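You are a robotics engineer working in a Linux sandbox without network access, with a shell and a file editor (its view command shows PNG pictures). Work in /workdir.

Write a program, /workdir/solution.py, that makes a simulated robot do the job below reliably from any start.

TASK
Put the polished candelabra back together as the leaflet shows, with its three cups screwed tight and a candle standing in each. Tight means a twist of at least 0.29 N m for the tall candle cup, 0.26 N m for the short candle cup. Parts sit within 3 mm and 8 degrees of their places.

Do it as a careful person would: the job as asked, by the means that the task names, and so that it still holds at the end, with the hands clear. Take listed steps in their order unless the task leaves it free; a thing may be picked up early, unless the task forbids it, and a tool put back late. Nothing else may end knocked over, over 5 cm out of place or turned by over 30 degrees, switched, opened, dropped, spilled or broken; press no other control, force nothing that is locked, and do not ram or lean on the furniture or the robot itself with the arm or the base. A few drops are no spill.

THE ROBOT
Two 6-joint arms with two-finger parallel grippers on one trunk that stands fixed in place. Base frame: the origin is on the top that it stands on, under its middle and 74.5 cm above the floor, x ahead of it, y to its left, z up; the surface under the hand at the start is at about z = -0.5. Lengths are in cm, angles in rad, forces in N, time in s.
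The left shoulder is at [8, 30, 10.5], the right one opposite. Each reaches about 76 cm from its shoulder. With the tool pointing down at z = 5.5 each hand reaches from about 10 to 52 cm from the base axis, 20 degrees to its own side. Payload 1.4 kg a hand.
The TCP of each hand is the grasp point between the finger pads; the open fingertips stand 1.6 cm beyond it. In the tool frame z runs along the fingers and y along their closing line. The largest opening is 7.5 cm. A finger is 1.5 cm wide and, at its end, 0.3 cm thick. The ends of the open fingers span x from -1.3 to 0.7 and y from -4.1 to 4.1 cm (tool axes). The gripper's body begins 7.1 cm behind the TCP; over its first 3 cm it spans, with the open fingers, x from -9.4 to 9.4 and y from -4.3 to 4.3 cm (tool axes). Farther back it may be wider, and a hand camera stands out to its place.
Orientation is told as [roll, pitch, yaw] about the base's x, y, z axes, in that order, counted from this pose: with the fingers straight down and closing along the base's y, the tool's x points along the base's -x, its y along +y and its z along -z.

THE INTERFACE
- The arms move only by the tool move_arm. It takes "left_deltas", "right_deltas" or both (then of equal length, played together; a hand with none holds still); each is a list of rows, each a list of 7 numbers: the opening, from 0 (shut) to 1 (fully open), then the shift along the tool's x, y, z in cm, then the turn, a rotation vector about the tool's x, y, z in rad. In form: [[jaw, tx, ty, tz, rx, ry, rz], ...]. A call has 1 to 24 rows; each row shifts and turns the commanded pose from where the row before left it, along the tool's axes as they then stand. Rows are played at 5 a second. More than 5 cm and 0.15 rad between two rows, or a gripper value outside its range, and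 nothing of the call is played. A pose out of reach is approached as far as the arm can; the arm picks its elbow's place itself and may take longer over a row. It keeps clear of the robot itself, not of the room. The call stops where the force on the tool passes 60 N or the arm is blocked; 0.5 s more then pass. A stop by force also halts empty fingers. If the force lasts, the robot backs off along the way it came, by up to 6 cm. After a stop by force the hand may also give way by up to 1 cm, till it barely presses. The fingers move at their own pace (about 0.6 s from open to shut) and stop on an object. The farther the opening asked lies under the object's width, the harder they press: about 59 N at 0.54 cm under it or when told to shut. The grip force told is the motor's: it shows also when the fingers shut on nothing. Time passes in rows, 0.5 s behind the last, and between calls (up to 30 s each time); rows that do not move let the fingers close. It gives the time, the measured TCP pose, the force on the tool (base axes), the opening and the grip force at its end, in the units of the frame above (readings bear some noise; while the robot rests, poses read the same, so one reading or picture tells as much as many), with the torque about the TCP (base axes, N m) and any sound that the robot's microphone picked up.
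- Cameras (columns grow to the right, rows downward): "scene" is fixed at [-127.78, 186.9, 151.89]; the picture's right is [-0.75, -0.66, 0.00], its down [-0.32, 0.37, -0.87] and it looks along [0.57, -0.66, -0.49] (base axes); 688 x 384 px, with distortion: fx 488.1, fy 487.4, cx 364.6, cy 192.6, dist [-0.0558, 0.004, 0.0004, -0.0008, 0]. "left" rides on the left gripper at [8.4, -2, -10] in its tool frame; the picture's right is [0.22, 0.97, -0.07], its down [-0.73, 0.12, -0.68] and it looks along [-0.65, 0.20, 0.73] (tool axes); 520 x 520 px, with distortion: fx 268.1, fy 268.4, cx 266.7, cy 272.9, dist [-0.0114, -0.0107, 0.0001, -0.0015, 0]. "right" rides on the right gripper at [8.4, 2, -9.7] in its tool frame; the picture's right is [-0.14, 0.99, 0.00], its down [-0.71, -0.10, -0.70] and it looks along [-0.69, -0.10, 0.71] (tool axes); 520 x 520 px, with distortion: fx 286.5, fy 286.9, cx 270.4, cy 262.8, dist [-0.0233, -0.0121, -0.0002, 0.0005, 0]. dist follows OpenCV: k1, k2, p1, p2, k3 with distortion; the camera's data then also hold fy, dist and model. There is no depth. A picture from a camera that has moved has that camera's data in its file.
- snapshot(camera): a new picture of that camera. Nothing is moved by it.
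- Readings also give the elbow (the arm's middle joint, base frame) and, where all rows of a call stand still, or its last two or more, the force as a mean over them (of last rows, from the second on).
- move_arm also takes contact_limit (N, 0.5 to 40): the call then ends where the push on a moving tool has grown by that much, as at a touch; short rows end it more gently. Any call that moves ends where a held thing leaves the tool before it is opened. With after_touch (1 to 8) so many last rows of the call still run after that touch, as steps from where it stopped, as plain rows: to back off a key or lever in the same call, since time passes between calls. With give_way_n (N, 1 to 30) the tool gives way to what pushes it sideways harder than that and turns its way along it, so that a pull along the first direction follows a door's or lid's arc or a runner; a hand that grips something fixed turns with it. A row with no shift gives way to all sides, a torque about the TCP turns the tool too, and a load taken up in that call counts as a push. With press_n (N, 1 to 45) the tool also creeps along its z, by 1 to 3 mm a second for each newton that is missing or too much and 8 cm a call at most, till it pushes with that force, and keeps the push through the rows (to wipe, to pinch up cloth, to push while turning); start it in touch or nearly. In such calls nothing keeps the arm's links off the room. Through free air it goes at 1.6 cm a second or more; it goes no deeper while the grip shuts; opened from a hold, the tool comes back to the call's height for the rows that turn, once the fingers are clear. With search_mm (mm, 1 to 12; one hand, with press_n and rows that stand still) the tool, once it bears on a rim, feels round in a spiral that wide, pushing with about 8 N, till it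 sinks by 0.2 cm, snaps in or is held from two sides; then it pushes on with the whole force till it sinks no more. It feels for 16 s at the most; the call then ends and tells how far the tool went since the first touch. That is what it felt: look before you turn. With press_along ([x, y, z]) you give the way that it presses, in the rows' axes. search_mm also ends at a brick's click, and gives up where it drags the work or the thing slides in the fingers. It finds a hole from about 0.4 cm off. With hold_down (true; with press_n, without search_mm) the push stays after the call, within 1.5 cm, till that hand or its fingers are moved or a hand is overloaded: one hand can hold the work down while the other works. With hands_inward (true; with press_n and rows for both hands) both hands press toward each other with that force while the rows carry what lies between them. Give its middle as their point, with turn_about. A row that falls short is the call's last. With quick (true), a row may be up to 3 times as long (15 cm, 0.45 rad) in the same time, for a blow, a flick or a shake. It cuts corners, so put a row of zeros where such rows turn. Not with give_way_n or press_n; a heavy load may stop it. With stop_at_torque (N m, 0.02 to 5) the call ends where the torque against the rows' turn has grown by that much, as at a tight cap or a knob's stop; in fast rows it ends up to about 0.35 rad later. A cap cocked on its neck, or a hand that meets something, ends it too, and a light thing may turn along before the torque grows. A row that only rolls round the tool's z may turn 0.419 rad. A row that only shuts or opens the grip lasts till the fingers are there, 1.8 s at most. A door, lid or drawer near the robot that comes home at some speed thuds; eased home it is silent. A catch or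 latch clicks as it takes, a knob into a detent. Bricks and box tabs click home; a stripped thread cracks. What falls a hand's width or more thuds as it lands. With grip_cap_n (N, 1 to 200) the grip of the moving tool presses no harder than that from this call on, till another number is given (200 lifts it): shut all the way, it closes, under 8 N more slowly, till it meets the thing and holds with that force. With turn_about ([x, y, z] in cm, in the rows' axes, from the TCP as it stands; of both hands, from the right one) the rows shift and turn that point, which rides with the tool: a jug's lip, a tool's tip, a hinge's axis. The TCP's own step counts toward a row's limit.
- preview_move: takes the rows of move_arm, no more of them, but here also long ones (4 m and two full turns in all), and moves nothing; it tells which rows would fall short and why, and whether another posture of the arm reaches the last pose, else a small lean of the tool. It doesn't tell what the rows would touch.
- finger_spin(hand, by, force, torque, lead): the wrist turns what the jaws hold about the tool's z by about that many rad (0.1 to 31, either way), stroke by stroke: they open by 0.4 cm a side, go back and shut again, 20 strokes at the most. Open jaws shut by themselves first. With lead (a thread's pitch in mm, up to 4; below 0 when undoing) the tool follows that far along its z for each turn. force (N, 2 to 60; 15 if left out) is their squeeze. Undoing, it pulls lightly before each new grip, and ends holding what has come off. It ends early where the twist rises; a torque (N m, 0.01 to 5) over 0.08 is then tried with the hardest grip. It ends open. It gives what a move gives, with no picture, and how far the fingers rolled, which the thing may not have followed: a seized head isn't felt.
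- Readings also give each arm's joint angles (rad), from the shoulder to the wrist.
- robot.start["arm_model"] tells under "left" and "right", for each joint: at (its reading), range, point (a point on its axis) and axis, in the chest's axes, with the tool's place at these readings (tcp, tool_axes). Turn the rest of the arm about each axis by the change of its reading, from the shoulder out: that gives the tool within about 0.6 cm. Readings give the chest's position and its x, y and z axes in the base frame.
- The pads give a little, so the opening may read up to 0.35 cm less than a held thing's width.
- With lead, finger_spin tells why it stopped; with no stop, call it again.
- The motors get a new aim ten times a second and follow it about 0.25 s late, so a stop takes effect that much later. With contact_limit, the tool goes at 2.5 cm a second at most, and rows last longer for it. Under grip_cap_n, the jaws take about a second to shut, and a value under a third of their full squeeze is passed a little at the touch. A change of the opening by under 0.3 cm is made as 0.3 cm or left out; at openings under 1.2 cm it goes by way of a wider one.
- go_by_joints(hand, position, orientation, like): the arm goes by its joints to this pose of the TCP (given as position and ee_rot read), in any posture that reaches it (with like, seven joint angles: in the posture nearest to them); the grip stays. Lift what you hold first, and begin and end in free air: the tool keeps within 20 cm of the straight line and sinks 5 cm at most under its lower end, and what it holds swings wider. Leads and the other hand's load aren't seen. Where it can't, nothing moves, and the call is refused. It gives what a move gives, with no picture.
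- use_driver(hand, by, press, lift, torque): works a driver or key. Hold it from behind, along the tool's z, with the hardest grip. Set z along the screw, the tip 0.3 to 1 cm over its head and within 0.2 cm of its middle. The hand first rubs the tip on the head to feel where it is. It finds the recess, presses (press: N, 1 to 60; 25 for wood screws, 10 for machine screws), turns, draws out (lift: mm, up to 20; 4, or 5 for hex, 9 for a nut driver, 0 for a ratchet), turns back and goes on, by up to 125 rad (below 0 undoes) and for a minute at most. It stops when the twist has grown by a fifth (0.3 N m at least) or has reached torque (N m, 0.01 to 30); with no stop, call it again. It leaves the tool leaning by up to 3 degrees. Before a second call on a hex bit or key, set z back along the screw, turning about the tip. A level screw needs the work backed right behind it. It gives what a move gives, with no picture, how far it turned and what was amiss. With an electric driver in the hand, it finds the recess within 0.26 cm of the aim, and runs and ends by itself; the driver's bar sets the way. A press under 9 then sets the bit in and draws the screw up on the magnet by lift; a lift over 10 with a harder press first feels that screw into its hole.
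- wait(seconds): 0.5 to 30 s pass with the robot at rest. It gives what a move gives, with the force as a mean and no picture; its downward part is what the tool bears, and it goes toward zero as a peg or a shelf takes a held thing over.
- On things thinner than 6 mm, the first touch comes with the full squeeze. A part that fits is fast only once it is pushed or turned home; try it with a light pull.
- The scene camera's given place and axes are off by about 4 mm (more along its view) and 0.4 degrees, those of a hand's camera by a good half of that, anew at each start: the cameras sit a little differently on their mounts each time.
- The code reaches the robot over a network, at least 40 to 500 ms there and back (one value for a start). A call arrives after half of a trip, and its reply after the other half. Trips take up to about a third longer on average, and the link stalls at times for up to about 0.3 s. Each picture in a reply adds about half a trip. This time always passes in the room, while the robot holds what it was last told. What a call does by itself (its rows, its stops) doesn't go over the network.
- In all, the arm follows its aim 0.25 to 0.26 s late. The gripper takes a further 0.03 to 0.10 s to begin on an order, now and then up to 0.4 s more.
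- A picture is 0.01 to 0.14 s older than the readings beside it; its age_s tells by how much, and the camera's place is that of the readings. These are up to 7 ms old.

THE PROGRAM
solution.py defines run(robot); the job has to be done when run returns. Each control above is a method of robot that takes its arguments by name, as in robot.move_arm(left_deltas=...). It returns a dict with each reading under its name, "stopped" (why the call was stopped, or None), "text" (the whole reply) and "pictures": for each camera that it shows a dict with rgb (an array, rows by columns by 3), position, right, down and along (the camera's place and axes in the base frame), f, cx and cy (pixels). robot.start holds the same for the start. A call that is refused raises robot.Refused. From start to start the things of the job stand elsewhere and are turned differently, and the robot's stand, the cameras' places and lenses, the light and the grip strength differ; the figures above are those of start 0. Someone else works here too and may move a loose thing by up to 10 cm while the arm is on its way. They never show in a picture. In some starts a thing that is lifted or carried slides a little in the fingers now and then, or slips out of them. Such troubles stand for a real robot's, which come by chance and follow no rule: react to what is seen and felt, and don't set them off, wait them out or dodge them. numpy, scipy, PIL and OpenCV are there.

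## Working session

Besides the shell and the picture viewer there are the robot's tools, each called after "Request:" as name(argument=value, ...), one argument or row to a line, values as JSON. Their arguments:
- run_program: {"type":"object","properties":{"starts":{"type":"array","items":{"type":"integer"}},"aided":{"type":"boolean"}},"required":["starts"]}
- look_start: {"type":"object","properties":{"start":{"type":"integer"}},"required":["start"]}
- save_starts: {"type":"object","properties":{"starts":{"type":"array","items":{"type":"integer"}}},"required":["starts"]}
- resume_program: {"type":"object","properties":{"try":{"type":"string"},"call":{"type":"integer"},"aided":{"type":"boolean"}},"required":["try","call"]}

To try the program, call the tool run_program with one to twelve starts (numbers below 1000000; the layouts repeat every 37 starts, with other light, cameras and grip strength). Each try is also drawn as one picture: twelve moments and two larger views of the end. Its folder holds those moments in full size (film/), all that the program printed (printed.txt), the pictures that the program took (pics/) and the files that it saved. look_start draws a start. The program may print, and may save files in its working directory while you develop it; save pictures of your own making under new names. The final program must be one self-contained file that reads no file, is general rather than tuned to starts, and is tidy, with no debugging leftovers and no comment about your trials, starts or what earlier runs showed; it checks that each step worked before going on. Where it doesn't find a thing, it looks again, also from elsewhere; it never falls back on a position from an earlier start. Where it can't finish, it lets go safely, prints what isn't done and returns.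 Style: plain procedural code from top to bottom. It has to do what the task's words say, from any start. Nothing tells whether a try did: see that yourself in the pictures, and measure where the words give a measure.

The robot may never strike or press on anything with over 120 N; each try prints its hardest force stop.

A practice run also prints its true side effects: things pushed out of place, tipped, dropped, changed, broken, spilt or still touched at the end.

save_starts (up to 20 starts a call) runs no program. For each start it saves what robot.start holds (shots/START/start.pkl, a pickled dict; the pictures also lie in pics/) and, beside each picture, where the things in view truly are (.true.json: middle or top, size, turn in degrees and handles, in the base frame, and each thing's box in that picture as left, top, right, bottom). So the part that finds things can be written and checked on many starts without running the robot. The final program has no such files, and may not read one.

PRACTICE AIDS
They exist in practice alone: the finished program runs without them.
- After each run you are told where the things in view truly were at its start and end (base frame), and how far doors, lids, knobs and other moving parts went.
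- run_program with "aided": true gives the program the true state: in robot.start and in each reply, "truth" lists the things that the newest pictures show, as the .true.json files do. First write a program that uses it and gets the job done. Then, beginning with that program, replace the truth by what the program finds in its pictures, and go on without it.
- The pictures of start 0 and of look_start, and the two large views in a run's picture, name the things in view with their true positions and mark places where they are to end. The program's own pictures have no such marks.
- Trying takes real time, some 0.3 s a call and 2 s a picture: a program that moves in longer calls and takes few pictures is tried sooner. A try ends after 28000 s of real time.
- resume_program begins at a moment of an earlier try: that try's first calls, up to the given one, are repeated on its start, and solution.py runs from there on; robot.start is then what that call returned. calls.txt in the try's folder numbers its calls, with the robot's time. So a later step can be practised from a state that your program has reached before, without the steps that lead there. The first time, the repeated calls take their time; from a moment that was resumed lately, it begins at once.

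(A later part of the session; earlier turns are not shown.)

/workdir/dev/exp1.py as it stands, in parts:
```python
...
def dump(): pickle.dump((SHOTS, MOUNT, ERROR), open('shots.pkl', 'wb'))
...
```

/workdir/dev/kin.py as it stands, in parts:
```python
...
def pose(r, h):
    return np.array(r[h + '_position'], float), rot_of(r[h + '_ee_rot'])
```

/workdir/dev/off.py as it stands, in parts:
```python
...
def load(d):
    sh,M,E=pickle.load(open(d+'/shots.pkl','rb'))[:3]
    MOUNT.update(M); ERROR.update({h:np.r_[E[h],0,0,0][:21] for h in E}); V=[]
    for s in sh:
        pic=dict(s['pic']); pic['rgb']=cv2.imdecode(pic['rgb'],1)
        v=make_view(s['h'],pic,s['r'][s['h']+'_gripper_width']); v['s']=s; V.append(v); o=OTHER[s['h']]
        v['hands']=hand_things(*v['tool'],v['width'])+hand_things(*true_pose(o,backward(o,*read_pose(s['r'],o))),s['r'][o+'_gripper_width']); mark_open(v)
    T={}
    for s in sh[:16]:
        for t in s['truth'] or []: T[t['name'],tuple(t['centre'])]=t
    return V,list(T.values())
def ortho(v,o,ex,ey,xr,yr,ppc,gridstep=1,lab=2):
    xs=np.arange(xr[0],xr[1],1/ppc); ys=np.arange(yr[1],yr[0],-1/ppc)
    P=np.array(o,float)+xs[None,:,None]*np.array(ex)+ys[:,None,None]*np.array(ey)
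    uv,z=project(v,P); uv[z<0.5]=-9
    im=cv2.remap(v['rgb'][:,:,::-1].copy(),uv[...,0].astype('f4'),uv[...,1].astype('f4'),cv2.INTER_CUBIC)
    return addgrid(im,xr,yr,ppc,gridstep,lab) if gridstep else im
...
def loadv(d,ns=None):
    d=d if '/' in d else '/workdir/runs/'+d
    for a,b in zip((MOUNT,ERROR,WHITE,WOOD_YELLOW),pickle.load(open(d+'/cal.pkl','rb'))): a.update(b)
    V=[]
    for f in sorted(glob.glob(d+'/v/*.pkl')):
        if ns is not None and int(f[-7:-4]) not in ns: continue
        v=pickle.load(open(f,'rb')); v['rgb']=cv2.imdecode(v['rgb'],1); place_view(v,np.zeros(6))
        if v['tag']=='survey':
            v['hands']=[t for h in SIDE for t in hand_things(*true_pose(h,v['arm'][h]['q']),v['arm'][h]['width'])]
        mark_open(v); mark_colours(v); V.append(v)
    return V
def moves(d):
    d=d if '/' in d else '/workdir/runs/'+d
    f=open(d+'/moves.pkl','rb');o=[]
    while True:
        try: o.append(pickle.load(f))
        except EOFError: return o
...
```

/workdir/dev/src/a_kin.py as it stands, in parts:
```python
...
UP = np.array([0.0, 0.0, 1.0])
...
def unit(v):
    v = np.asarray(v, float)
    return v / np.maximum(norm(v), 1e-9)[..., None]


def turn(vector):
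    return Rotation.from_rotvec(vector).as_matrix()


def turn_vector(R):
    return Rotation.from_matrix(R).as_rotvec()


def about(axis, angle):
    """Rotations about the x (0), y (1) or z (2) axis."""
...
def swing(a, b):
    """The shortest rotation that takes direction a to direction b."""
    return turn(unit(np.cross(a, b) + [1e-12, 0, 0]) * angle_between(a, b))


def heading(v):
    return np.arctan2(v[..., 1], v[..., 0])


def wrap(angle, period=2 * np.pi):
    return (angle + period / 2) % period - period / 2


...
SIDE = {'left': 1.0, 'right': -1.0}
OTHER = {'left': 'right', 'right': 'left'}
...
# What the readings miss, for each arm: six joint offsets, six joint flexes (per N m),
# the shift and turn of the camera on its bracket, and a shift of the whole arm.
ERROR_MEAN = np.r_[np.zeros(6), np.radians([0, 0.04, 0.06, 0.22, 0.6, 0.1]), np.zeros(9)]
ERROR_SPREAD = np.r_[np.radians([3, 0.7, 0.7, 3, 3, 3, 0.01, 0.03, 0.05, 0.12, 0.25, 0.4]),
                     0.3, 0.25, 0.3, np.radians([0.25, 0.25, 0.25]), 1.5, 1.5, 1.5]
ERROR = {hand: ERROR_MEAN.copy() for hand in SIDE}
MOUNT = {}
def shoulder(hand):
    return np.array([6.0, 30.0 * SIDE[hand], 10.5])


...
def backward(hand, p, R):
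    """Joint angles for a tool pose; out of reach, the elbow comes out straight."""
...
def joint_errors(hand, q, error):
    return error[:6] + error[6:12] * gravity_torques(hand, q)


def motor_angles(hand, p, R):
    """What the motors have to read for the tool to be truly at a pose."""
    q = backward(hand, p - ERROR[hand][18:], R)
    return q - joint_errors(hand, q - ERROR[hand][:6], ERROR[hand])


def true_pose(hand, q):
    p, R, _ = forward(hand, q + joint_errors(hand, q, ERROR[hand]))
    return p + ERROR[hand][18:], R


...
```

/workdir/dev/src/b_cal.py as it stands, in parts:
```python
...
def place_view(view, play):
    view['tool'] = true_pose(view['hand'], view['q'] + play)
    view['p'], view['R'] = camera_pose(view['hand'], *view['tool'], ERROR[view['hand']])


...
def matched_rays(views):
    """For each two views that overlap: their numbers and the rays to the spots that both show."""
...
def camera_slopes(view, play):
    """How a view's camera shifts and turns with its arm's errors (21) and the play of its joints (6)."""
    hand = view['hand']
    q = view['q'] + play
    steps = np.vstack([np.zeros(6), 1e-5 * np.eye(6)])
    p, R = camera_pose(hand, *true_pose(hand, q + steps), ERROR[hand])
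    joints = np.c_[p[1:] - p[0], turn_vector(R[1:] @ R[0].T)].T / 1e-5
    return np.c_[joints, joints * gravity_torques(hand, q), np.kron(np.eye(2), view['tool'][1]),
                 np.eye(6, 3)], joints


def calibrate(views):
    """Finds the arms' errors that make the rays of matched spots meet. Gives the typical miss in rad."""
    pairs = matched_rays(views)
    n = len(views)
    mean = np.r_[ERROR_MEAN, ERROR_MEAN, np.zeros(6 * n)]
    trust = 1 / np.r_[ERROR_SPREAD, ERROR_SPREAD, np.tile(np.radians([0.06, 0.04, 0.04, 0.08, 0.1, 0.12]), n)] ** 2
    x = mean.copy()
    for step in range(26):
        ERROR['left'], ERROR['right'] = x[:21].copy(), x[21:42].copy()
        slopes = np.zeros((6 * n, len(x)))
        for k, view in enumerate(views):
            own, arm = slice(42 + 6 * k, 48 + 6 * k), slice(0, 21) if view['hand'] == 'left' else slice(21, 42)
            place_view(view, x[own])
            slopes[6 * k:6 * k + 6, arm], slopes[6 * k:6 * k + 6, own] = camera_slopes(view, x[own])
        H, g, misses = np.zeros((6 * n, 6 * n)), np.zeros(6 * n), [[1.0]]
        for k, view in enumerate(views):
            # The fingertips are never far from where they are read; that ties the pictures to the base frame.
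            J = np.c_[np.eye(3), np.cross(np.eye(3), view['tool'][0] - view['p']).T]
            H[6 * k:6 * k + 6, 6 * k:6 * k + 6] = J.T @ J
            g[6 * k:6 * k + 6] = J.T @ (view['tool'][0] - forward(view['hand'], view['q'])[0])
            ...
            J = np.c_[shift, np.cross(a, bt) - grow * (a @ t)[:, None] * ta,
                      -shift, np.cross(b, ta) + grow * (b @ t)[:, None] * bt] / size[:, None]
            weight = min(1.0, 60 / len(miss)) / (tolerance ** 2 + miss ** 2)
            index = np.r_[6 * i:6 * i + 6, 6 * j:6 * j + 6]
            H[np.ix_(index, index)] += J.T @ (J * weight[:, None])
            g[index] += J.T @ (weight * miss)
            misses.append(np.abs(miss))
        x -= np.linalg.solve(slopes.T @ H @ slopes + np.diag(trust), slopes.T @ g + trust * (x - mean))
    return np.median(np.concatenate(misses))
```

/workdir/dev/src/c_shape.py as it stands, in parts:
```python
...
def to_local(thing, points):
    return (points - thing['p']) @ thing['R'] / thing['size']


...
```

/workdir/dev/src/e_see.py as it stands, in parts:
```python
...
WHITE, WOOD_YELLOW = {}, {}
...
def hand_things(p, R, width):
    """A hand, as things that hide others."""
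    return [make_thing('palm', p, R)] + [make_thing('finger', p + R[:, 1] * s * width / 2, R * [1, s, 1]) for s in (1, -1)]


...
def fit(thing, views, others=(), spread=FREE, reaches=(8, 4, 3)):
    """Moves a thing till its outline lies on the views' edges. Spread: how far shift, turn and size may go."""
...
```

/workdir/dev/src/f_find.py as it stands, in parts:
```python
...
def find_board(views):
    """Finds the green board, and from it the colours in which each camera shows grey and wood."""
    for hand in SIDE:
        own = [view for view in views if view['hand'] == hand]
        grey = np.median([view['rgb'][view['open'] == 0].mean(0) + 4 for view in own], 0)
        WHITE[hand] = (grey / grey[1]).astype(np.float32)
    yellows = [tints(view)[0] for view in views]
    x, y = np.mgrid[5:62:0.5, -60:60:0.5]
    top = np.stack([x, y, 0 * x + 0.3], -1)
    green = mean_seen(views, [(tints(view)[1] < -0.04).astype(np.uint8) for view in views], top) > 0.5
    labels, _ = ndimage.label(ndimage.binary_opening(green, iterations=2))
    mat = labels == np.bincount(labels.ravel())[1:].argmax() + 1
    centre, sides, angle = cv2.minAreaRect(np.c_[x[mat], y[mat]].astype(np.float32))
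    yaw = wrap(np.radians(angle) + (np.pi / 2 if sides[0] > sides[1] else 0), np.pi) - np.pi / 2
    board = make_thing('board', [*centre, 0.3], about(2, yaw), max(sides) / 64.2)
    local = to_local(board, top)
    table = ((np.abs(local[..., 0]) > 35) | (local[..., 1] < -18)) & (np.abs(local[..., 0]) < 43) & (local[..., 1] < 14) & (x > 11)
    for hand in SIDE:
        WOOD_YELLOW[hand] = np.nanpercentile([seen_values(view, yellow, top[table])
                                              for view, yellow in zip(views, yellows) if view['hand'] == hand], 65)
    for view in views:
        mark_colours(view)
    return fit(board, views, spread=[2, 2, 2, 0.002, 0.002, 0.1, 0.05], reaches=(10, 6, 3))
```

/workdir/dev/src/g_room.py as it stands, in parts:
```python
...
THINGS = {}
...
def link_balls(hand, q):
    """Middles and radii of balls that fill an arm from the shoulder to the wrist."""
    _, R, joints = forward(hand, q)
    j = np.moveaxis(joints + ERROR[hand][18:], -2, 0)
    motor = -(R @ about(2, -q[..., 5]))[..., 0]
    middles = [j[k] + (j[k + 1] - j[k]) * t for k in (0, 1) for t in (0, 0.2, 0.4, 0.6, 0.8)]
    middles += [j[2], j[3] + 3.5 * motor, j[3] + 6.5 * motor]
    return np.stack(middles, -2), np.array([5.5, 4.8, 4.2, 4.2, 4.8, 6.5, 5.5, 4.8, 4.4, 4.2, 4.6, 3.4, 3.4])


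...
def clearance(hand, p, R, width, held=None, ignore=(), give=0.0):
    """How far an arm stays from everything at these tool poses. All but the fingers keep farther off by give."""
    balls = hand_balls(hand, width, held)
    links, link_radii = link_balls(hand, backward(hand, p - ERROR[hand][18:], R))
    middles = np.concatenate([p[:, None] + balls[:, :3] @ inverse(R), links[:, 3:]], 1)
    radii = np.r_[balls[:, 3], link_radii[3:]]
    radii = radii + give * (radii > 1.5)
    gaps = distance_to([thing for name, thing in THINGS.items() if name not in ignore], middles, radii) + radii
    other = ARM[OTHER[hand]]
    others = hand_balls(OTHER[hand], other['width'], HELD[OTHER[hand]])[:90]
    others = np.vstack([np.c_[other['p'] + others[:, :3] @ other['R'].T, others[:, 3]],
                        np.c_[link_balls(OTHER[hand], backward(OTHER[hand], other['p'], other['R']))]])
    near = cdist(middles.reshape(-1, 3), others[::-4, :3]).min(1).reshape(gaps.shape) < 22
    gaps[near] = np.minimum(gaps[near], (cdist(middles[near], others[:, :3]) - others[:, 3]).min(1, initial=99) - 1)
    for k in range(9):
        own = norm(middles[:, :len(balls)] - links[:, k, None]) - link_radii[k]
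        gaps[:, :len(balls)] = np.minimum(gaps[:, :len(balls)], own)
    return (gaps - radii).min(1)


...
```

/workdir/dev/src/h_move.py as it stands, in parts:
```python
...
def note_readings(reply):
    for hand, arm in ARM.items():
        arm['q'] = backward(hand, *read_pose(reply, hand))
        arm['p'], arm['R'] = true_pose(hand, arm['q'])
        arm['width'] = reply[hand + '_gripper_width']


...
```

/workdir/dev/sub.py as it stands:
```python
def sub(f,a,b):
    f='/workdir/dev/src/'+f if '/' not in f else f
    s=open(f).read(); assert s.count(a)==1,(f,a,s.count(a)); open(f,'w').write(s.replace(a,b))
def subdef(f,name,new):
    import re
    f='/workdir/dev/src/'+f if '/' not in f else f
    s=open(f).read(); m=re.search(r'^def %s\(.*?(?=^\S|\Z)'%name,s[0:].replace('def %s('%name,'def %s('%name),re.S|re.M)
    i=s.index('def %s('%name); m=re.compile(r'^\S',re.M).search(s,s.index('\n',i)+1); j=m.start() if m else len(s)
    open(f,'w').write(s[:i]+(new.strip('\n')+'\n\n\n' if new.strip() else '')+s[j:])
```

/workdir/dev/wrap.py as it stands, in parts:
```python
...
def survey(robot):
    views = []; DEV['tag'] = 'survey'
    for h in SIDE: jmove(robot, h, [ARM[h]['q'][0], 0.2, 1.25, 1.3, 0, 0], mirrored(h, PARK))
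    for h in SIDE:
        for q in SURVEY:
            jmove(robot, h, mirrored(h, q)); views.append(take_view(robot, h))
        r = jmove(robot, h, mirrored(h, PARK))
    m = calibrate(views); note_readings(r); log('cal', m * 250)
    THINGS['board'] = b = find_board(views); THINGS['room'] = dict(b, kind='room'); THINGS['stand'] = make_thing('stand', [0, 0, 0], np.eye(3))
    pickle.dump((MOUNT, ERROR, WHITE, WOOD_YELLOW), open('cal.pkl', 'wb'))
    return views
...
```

View /tmp/a.png

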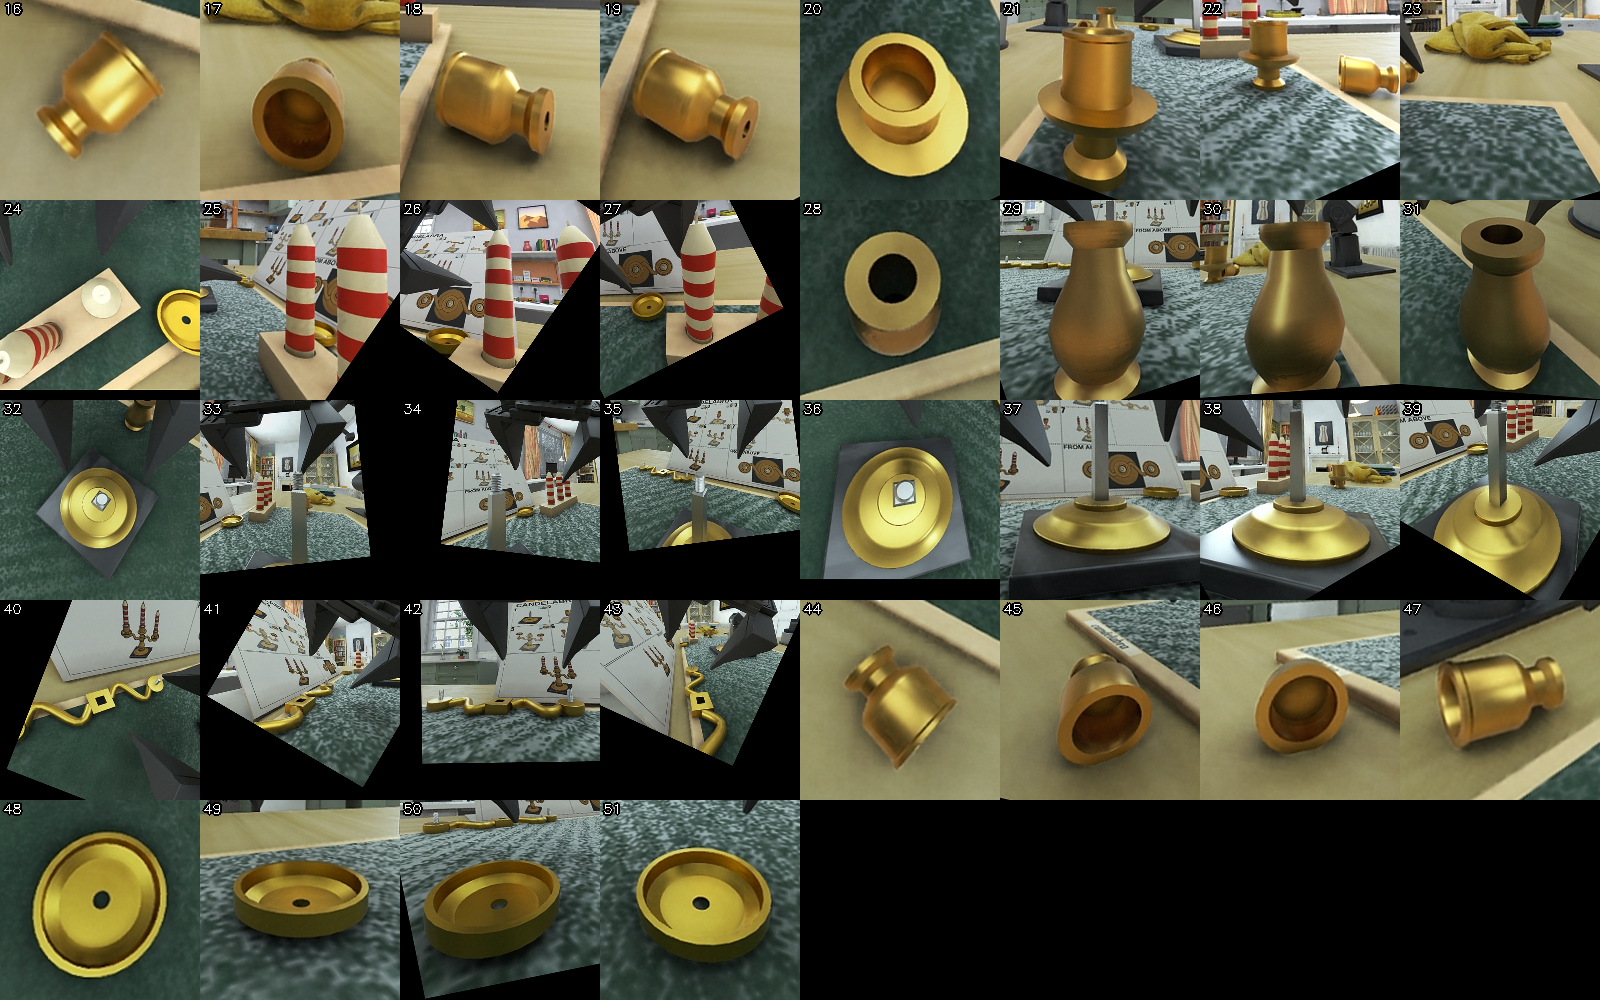

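```bash
cd /workdir/dev; cat > /tmp/t.py <<'E'
exec(open('/workdir/dev/off.py').read())
V=loadv('/workdir/data/c0'); b=V[16]['things']['board']; S=65.8/66.9; print(b)
ims=[]
def side(n,c,xr,yr,ppc,ax=UP):
    v=V[n]; ex=unit(np.cross(ax,v['p']-c)); print(n,(v['p']-c)/S)
    return ortho(v,c,ex*S,ax*S,xr,yr,ppc,.5,2)
def base(n): 
    p=V[n]['things'][V[n]['tag']]['p'].copy(); p[2]=b['p'][2]; return p
ims=[side(21,base(21),(-3,3),(-1,7),60),side(29,base(29),(-3,3),(-1,7),60),side(33,base(33),(-3,3),(5,13),60),side(25,base(25),(-3,3),(5,13),60)]
c=V[16]['things'][V[16]['tag']]['p']; a=np.radians(149); 
ims2=[ortho(V[16],c,np.array([np.sin(a),-np.cos(a),0])*S,np.array([np.cos(a),np.sin(a),0])*S,(-3,3),(-3,3),60,.5,2),side(49,base(49),(-3,3),(-2,4),60),side(37,base(37),(-6,6),(-1,5),60)]
cv2.imwrite('/tmp/a.png',np.vstack([np.hstack(ims),np.hstack(ims2)]))
E
OMP_NUM_THREADS=1 python3 /tmp/t.py
```

```text
{'kind': 'board', 'p': array([32.41,  2.98,  0.61]), 'R': array([[-0.04,  1.  ,  0.01],
       [-1.  , -0.04,  0.  ],
       [ 0.  , -0.01,  1.  ]]), 'size': np.float64(0.9864687231767953)}
21 [ 0.46 -9.87  6.67]
29 [-7.41 -2.01  5.45]
33 [ 0.74  7.99 10.56]
25 [ -8.46 -12.56   9.78]
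49 [-4.07 -8.96  5.21]
37 [-14.68   5.01   6.48]
```

View /tmp/a.png

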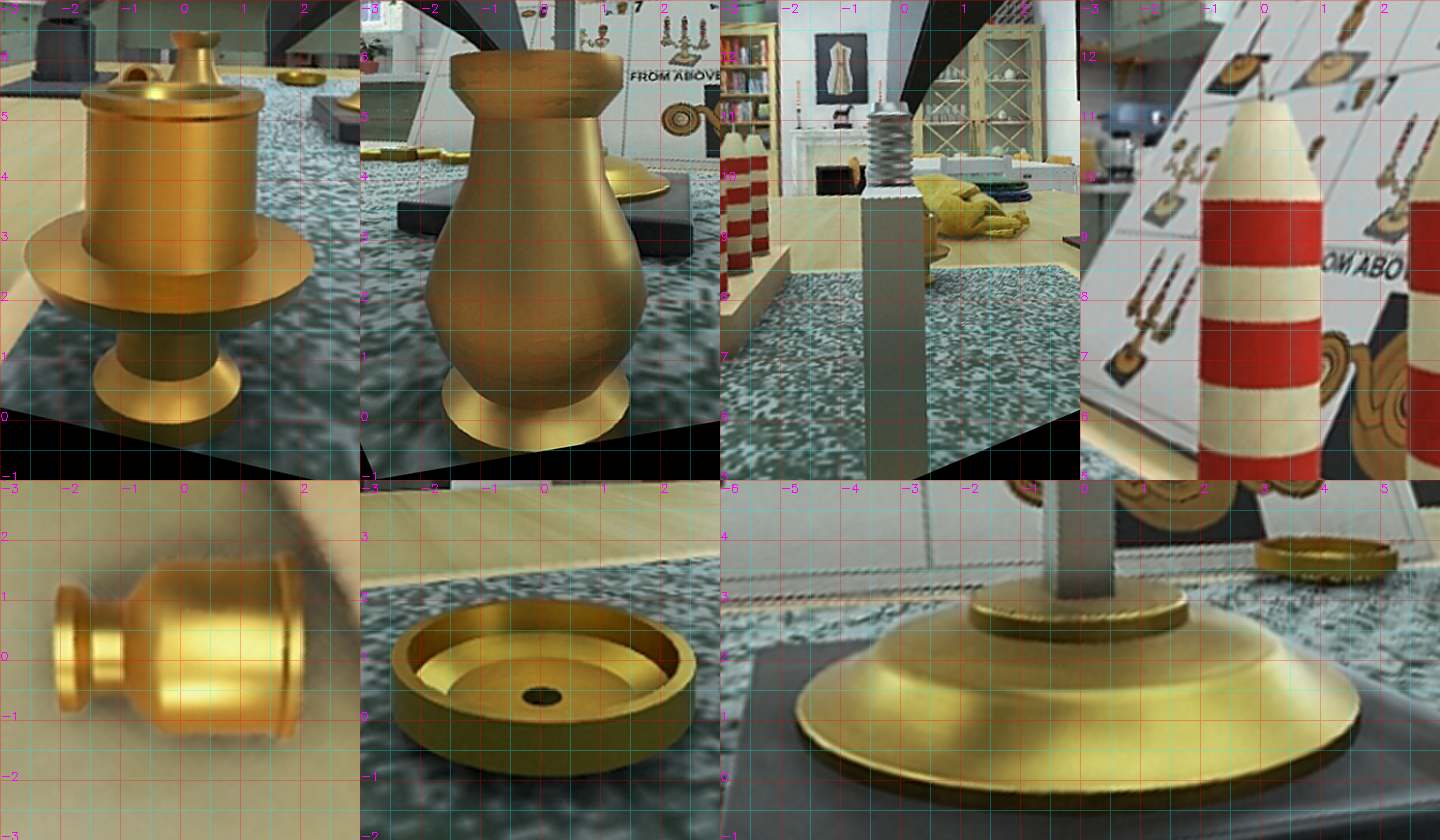

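```bash
cd /workdir/dev; cat > /tmp/t.py <<'E'
exec(open('/workdir/dev/off.py').read())
def cloud(V,pairs):
    P=[]
    for i,j,a,b in pairs:
        a=a@V[i]['R'].T;b=b@V[j]['R'].T;t=V[j]['p']-V[i]['p'];n=np.cross(a,b);nn=(n*n).sum(1)
        s=(np.cross(t,b)*n).sum(1)/nn; k=(nn>.04)&(abs(n@t)/np.sqrt(nn)<.1)
        P.append((V[i]['p']+a*s[:,None])[k])
    return np.vstack(P)
for d in 'c0','c4','c8':
    V=loadv('/workdir/data/'+d,range(16)); b=find_board(V); P=cloud(V,matched_rays(V)); L=to_local(b,P)
    k=(abs(L[:,0])<31)&(abs(L[:,1])<14)&(abs(L[:,2])<.5); Q=P[k]-b['p']
    A=np.c_[np.ones(len(Q)),Q[:,:2]/10,(Q[:,:2]/10)**2,Q[:,0]*Q[:,1]/100]; w=np.ones(len(Q))
    for _ in range(9): c=np.linalg.lstsq(A*w[:,None],Q[:,2]*w,rcond=None)[0]; r=Q[:,2]-A@c; w=1/np.sqrt(1+(r/.03)**2)
    print(d,len(Q),c.round(3).tolist(),np.median(abs(r)).round(3),np.degrees(b['R'][:2,2]))
    for h in SIDE: print('  ',np.degrees(ERROR[h][:12]),ERROR[h][12:15],np.degrees(ERROR[h][15:18]),ERROR[h][18:])
m=moves('/workdir/data/c0'); print(m[30][4]['text']); print([x[4]['chest axes'] for x in m[::20]],[x[4]['chest position'] for x in m[::20]])
E
OMP_NUM_THREADS=1 python3 /tmp/t.py
```

```text
c0 288 [0.246, -0.211, -0.084, -0.014, -0.042, 0.086] 0.153 [0.86 0.15]
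   [0.89 0.4  0.02 3.6  0.21 1.83 0.   0.03 0.07 0.23 0.53 0.16] [ 0.04  0.15 -0.22] [-0.03  0.04 -0.02] [ 1.04 -0.63  0.31]
   [ 0.62  0.32 -0.18 -1.69 -0.38 -3.59  0.    0.04  0.06  0.21  0.61  0.26] [ 0.27  0.18 -0.38] [ 0.21 -0.24 -0.06] [-0.64 -0.43  0.69]
c4 144 [0.256, -0.202, -0.064, -0.046, -0.016, 0.072] 0.115 [0.78 0.15]
   [-0.15  0.57  0.24 -0.77  0.78  2.61  0.    0.02  0.06  0.22  0.61 -0.  ] [ 0.18 -0.1  -0.32] [-0.13  0.14  0.04] [-0.31  0.57  0.7 ]
   [-0.94  0.27  0.11  2.92 -2.35  2.39  0.    0.03  0.05  0.28  0.62 -0.02] [ 0.1  -0.12  0.03] [-0.15  0.13  0.05] [ 0.81 -0.01  0.31]
c8 142 [0.027, -0.186, 0.047, -0.033, 0.025, -0.075] 0.149 [ 0.76 -0.06]
   [ 0.14 -0.35  0.21 -0.58  1.55 -1.69  0.    0.07  0.05  0.26  0.51  0.22] [-0.22  0.01  0.05] [-0.01 -0.12 -0.01] [-0.13  0.34  0.35]
   [-0.41  0.16  0.27  2.12 -0.66 -1.41  0.    0.04  0.06  0.17  0.55  0.13] [-0.08  0.07 -0.32] [-0.07 -0.05 -0.03] [0.63 0.08 0.38]
clock: 98.2
left_position: [26.34, 32.08, 25.73]
left_ee_rot: [0.008, -0.838, 0.094]
left_ft_force: [0.6, 0.8, 0.3]
left_ft_torque: [0.03, -0.02, 0.03]
left_gripper_width: 7.5
left_grasp_force: 0.0
left_joint angles: [-0.096, -0.705, 0.0, 1.904, 1.105, 1.58, -0.002]
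left_elbow: [-9.0, 28.49, 30.6]
right_position: [34.87, -20.43, 18.66]
right_ee_rot: [-0.665, -0.832, 1.068]
right_ft_force: [0.1, -1.1, 0.3]
right_ft_torque: [0.02, 0.01, 0.04]
right_gripper_width: 7.5
right_grasp_force: 0.2
right_joint angles: [0.476, -0.586, 0.0, 2.309, 0.417, 1.759, -0.391]
right_elbow: [-5.18, -35.79, 32.5]
right joints allow a turn about the tool's z of: [2.618, -1.571]
chest position: [0.01, 0.01, 10.51]
chest axes: [[1.0, 0.0, 0.0], [0.0, 1.0, 0.0], [0.0, 0.0, 1.0]]
[[[1.0, 0.0, 0.0], [0.0, 1.0, 0.0], [0.0, 0.0, 1.0]], [[1.0, 0.0, 0.0], [0.0, 1.0, 0.0], [0.0, 0.0, 1.0]], [[1.0, 0.0, 0.0], [0.0, 1.0, 0.0], [0.0, 0.0, 1.0]], [[1.0, 0.0, 0.0], [0.0, 1.0, 0.0], [0.0, 0.0, 1.0]], [[1.0, 0.0, 0.0], [0.0, 1.0, 0.0], [0.0, 0.0, 1.0]], [[1.0, 0.0, 0.0], [0.0, 1.0, 0.0], [0.0, 0.0, 1.0]]] [[0.01, 0.01, 10.51], [0.01, 0.01, 10.51], [0.01, 0.01, 10.51], [0.01, 0.01, 10.51], [0.01, 0.01, 10.51], [0.01, 0.01, 10.51]]
```

```bash
cd /workdir/dev; python3 - <<'E'
exec(open('/workdir/dev/sub.py').read())
sub('a_kin.py',"and a shift of the whole arm.","and a shift and turn of the whole arm.")
sub('a_kin.py',"0.1]), np.zeros(9)]","0.1]), np.zeros(12)]")
sub('a_kin.py',"1.5, 1.5, 1.5]","1.5, 1.5, 1.5, np.radians([1, 1, 0.01])]")
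subdef('a_kin.py','motor_angles','''
def link_angles(hand, p, R):
    """The angles at which the links truly stand with the tool at a pose."""
    lean = turn(ERROR[hand][21:])
    return backward(hand, (p - ERROR[hand][18:21] - shoulder(hand)) @ lean + shoulder(hand), lean.T @ R)


def motor_angles(hand, p, R):
    """What the motors have to read for the tool to be truly at a pose."""
    q = link_angles(hand, p, R)
    return q - joint_errors(hand, q - ERROR[hand][:6], ERROR[hand])
''')
sub('a_kin.py',"    return p + ERROR[hand][18:], R\n","    lean = turn(ERROR[hand][21:])\n    return (p - shoulder(hand)) @ lean.T + shoulder(hand) + ERROR[hand][18:21], lean @ R\n")
sub('a_kin.py',"    q = backward(hand, p - ERROR[hand][18:], R)\n    both","    q = link_angles(hand, p, R)\n    both")
sub('g_room.py',"joints + ERROR[hand][18:]","joints + ERROR[hand][18:21]")
sub('g_room.py',"backward(hand, p - ERROR[hand][18:], R)","link_angles(hand, p, R)")
sub('g_room.py',"backward(OTHER[hand], other['p'], other['R'])","link_angles(OTHER[hand], other['p'], other['R'])")
sub('b_cal.py',"errors (21)","errors (24)")
sub('b_cal.py',"np.eye(6, 3)], joints","np.eye(6, 3), np.c_[np.cross(np.eye(3), p[0] - shoulder(hand)), np.eye(3)].T], joints")
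sub('b_cal.py',"x[:21].copy(), x[21:42].copy()","x[:24].copy(), x[24:48].copy()")
sub('b_cal.py',"slice(42 + 6 * k, 48 + 6 * k), slice(0, 21) if view['hand'] == 'left' else slice(21, 42)","slice(48 + 6 * k, 54 + 6 * k), slice(0, 24) if view['hand'] == 'left' else slice(24, 48)")
sub('/workdir/dev/off.py',"np.r_[E[h],0,0,0][:21]","np.r_[E[h],np.zeros(6)][:24]")
sub('/workdir/dev/off.py',"    V=[]\n    for f in","    V=[]; ERROR.update({h:np.r_[ERROR[h],0,0,0][:24] for h in SIDE})\n    for f in")
E
cat > /tmp/t.py <<'E'
exec(open('/workdir/dev/off.py').read())
src=open('/workdir/dev/src/b_cal.py').read().replace("return np.median(np.concatenate(misses))","return np.median(np.concatenate(misses))*250, np.degrees(x[48:].reshape(-1,6).std(0)).round(3).tolist(), (trust*(x-mean)**2)[48:].sum()")
exec(src); mr=matched_rays
for d in sys.argv[1:]:
    V=loadv('/workdir/data/'+d); P=mr(V); matched_rays=lambda v:[p for p in P if p[0]<len(v)]
    for n in 16,len(V):
      for sp in 1e-4,1:
        ERROR_SPREAD[21:23]=np.radians(sp)
        print(d,n,sp,calibrate(V[:n])); b=find_board(V[:16]); print('  board',np.degrees(b['R'][:2,2]),b['p'])
        for h in SIDE: print('  ',np.degrees(ERROR[h][:12]),ERROR[h][12:15],np.degrees(ERROR[h][15:18]),ERROR[h][18:21],np.degrees(ERROR[h][21:23]))
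E
export OMP_NUM_THREADS=1; python3 /tmp/t.py c0 > /tmp/o1 & python3 /tmp/t.py c8 > /tmp/o2; wait; cat /tmp/o1 /tmp/o2
```

```text
c0 16 0.0001 (np.float64(0.10448942436995552), [0.048, 0.012, 0.009, 0.041, 0.052, 0.062], np.float64(25.24317792470508))
  board [0.83 0.18] [32.41  2.99  0.61]
   [0.89 0.39 0.07 3.61 0.23 1.77 0.   0.03 0.06 0.22 0.48 0.12] [ 0.04  0.12 -0.23] [-0.1   0.05 -0.01] [ 1.05 -0.63  0.28] [-0. -0.]
   [ 0.62  0.31 -0.17 -1.66 -0.38 -3.6   0.    0.05  0.06  0.23  0.63  0.25] [ 0.26  0.17 -0.37] [ 0.22 -0.24 -0.06] [-0.63 -0.43  0.71] [0. 0.]
c0 16 1 (np.float64(0.10490835764098667), [0.05, 0.012, 0.008, 0.037, 0.044, 0.057], np.float64(23.02797691889284))
  board [ 0.82 -0.36] [32.41  3.16  0.64]
   [0.85 0.56 0.1  3.6  0.22 1.76 0.   0.03 0.06 0.25 0.57 0.15] [ 0.04  0.13 -0.19] [-0.06 -0.01 -0.02] [ 1.07 -0.54  0.53] [ 0.4  -0.25]
   [ 0.61  0.18 -0.26 -1.59 -0.38 -3.61  0.    0.05  0.06  0.21  0.6   0.22] [ 0.27  0.18 -0.42] [ 0.22 -0.2  -0.06] [-0.64 -0.35  0.4 ] [0.48 0.17]
c0 52 0.0001 (np.float64(0.12025193368308258), [0.071, 0.02, 0.019, 0.063, 0.083, 0.079], np.float64(187.86852568991944))
  board [0.81 0.17] [32.37  2.75  0.82]
   [0.77 0.37 0.25 3.56 0.2  1.77 0.   0.03 0.01 0.38 0.53 0.21] [ 0.08  0.17 -0.17] [-0.02 -0.01 -0.03] [ 1.03 -0.84  0.44] [-0. -0.]
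   [ 0.57  0.24 -0.1  -1.85 -0.38 -3.6   0.    0.05  0.07  0.29  0.72  0.22] [ 0.28  0.15 -0.37] [ 0.21 -0.2  -0.06] [-0.67 -0.63  1.  ] [0. 0.]
c0 52 1 (np.float64(0.11947154146164468), [0.071, 0.019, 0.018, 0.06, 0.077, 0.066], np.float64(170.79893599709374))
  board [ 0.46 -0.45] [32.45  2.88  0.88]
   [0.75 0.46 0.25 3.55 0.21 1.77 0.   0.03 0.01 0.39 0.64 0.19] [ 0.08  0.17 -0.16] [-0.03 -0.   -0.03] [ 1.05 -0.83  0.61] [ 0.57 -0.56]
   [ 0.56  0.12 -0.16 -1.85 -0.38 -3.6   0.    0.05  0.07  0.29  0.66  0.15] [ 0.28  0.15 -0.38] [ 0.23 -0.19 -0.05] [-0.7  -0.63  0.48] [ 0.57 -0.23]
c8 16 0.0001 (np.float64(0.1445489417261724), [0.065, 0.016, 0.015, 0.047, 0.066, 0.074], np.float64(41.97400266445061))
  board [ 0.9  -0.03] [35.84 -3.95  0.35]
   [ 0.12 -0.05  0.06 -0.66  1.53 -1.71  0.    0.06  0.05  0.3   0.51  0.21] [-0.18  0.    0.07] [ 0.04 -0.17 -0.01] [-0.22  0.38  0.47] [-0.  0.]
   [-0.48  0.29  0.27  2.04 -0.66 -1.47  0.    0.03  0.06  0.16  0.48  0.13] [-0.06  0.09 -0.36] [-0.04 -0.06 -0.03] [0.59 0.09 0.33] [ 0. -0.]
c8 16 1 (np.float64(0.14027990890891173), [0.062, 0.012, 0.013, 0.04, 0.055, 0.07], np.float64(34.202434575497335))
  board [0.86 0.37] [35.89 -4.06  0.32]
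   [ 0.18 -0.13  0.   -0.79  1.44 -1.57  0.    0.05  0.07  0.3   0.42  0.16] [-0.19 -0.02  0.07] [ 0.   -0.09 -0.  ] [-0.28  0.31  0.38] [-0.27  0.31]
   [-0.48  0.59  0.36  1.95 -0.64 -1.44  0.    0.03  0.06  0.19  0.55  0.19] [-0.07  0.09 -0.31] [-0.07 -0.14 -0.03] [0.6  0.04 0.5 ] [-0.2  -0.38]
c8 52 0.0001 (np.float64(0.16415243626847523), [0.068, 0.02, 0.019, 0.058, 0.076, 0.077], np.float64(171.57683784565253))
  board [ 0.9  -0.06] [35.87 -3.74  0.51]
   [ 0.   -0.09  0.39 -0.81  1.61 -1.69  0.    0.06  0.03  0.39  0.69  0.03] [-0.21 -0.01  0.05] [-0.03 -0.08 -0.01] [-0.04  0.64  0.74] [-0.  0.]
   [-0.59  0.23  0.51  1.91 -0.69 -1.43  0.    0.04  0.05  0.2   0.52  0.1 ] [-0.04  0.11 -0.3 ] [-0.01 -0.14 -0.03] [0.62 0.39 0.63] [ 0. -0.]
c8 52 1 (np.float64(0.1616318671622862), [0.064, 0.017, 0.019, 0.056, 0.059, 0.065], np.float64(138.1008020811941))
  board [0.57 0.39] [36.   -3.81  0.59]
   [ 0.03 -0.18  0.35 -0.86  1.5  -1.67  0.    0.04  0.02  0.35  0.47  0.2 ] [-0.21 -0.01  0.03] [-0.02 -0.09 -0.01] [-0.11  0.63  0.35] [-0.32 -0.12]
   [-0.55  0.43  0.58  1.88 -0.69 -1.4   0.    0.04  0.05  0.2   0.63  0.14] [-0.04  0.11 -0.31] [-0.03 -0.13 -0.03] [0.66 0.38 0.66] [-0.27 -0.74]
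```

```bash
cd /workdir/dev; python3 - <<'E'
exec(open('/workdir/dev/sub.py').read())
sub('a_kin.py',"np.radians([1, 1, 0.01])","np.radians([0.3, 0.3, 0.01])")
sub('b_cal.py',"    view['tool'] = true_pose","    view['play'] = play\n    view['tool'] = true_pose")
sub('f_find.py',"spread=[2, 2, 2, 0.002, 0.002, 0.1, 0.05]","spread=[2, 2, 2, 0.05, 0.05, 0.1, 0.05]")
open('src/f_find.py','a').write('''def level_frame(board, views):
    """Turns the calibrated frame about the board's middle till the board lies level in it."""
    R = swing(board['R'][:, 2], UP)
    for hand, error in ERROR.items():
        error[18:21] = R @ (shoulder(hand) + error[18:21] - board['p']) + board['p'] - shoulder(hand)
        error[21:] = turn_vector(R @ turn(error[21:]))
    for view in views:
        place_view(view, view['play'])
    board['R'] = R @ board['R']


''')
s=open('src/d_models.py').read()
i=s.index("    'stem'");j=s.index("}\nSCROLL")
s=s[:i]+'''    'stem': [(1.52, 0), (1.52, 0.45), (1.15, 0.8), (1.62, 1.45), (1.78, 2.05), (1.6, 2.85), (1.2, 3.9), (1.0, 4.9),
             (1.42, 5.35), (1.42, 5.72)],
    'tall cup': [(1.22, 0), (1.22, 0.5), (0.82, 0.95), (0.82, 1.9), (2.38, 2.55), (2.38, 2.78), (1.42, 2.85), (1.42, 4.9),
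                 (1.52, 4.97), (1.52, 5.2)],
    'short cup': [(1.03, 0), (1.03, 0.35), (0.75, 0.6), (0.75, 1.15), (1.42, 1.75), (1.42, 3.5), (1.52, 3.57), (1.52, 3.8)],
    'pan': [(2.5, 0), (2.5, 1.14)],
    'candle': [(1.0, 0), (1.0, 9.8), (0.4, 11.4)],
'''+s[j:]
open('src/d_models.py','w').write(s)
sub('/workdir/dev/wrap.py',"b = find_board(views); THINGS","b = find_board(views); level_frame(b, views); note_readings(r); THINGS")
E
cat > /tmp/t.py <<'E'
exec(open('/workdir/dev/off.py').read())
for d in sys.argv[1:]:
    V=loadv('/workdir/data/'+d); calibrate(V); b=find_board(V[:16]); b=fit(b,V,spread=[2, 2, 2, 0.05, 0.05, 0.1, 0.05],reaches=(4,3)); level_frame(b,V)
    T={}
    for v in V:
        v['hands']=[t for h in SIDE for t in hand_things(*true_pose(h,v['arm'][h]['q']),v['arm'][h]['width'])]
        if v['n']<16:
            for t in v['truth']: T[t['name'],tuple(t['centre'])]=t
    pickle.dump((V,b,list(T.values()),MOUNT,ERROR,WHITE,WOOD_YELLOW),open('/workdir/data/%s/all.pkl'%d,'wb'))
E
export OMP_NUM_THREADS=1; python3 /tmp/t.py c0 c4 & python3 /tmp/t.py c8; wait
cat >> off.py <<'E'
KIND = {'turned stem': 'stem', 'scrolled arm': 'arm', 'tall candle cup': 'tall cup', 'short candle cup': 'short cup', 'drip pan': 'pan', 'short striped candle': 'candle', 'candelabra foot': 'foot'}
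def truth_in(b,T):
    tb=[t for t in T if t['name']=='candelabra foot'][0]
    o=np.array(tb['centre'][:2]+[tb['foot_top_z'][0]]); G=b['R']@about(2,-np.radians(tb['yaw']))
    return [dict(t,kind=KIND[t['name']],c=b['p']+G@(t['centre']-o),a=np.radians(t['yaw'])+heading(G[:,0])) for t in T if t['name'] in KIND]
def loadall(d):
    V,b,T,*c=pickle.load(open('/workdir/data/%s/all.pkl'%d,'rb'))
    for x,y in zip((MOUNT,ERROR,WHITE,WOOD_YELLOW),c): x.update(y)
    return V,b,truth_in(b,T)
E
cat > /tmp/t.py <<'E'
exec(open('/workdir/dev/off.py').read())
ims=[]
for d in 'c8','c0':
    V,b,T=loadall(d); t=[t for t in T if t['kind']=='arm'][0]; R=about(2,t['a'])*b['size']; c=t['c'].copy(); c[2]=b['p'][2]; print(t,b['size'])
    W=[v for v in V if v['tag'].startswith('arm')]
    for v in W: print(v['n'],(v['p']-c)@R)
    if d=='c8': ims.append(ortho(W[0],c+UP*.6,R[:,0],R[:,1],(-11,11),(-3.5,3.5),60,.5,2))
    v=max(W,key=lambda v:abs(unit(v['p']-c)@R[:,1])); print(v['n'])
    ims.append(ortho(v,c,R[:,0],R[:,2],(-11,11),(-1.5,3.5),60,.5,2))
cv2.imwrite('/tmp/a.png',np.vstack(ims))
E
python3 /tmp/t.py
```

```text
{'name': 'scrolled arm', 'centre': [42.3, 19.6, 1.4], 'size': [19.8, 5.1, 2.7], 'yaw': 90.0, 'tilt': 0, 'foot_top_z': [0.0, 2.7], 'kind': 'arm', 'c': array([42.23, 19.64,  1.75]), 'a': np.float64(1.557495843332302)} 1.007359262841769
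44 [-2.4   0.05 17.57]
45 [-9.39  7.7   6.6 ]
46 [ 5.79 11.14  5.8 ]
47 [ 8.92 -3.82 10.95]
46
{'name': 'scrolled arm', 'centre': [48.1, 20.7, 1.5], 'size': [19.4, 5.0, 2.6], 'yaw': -94.0, 'tilt': 0, 'foot_top_z': [0.2, 2.8], 'kind': 'arm', 'c': array([47.38, 20.42,  1.93]), 'a': np.float64(-1.6276724061257903)} 0.9863741115309833
40 [-1.45 -4.4  17.14]
41 [-9.67 -7.71  5.9 ]
42 [  5.26 -13.54   5.2 ]
43 [-9.72  2.08 11.34]
42
```

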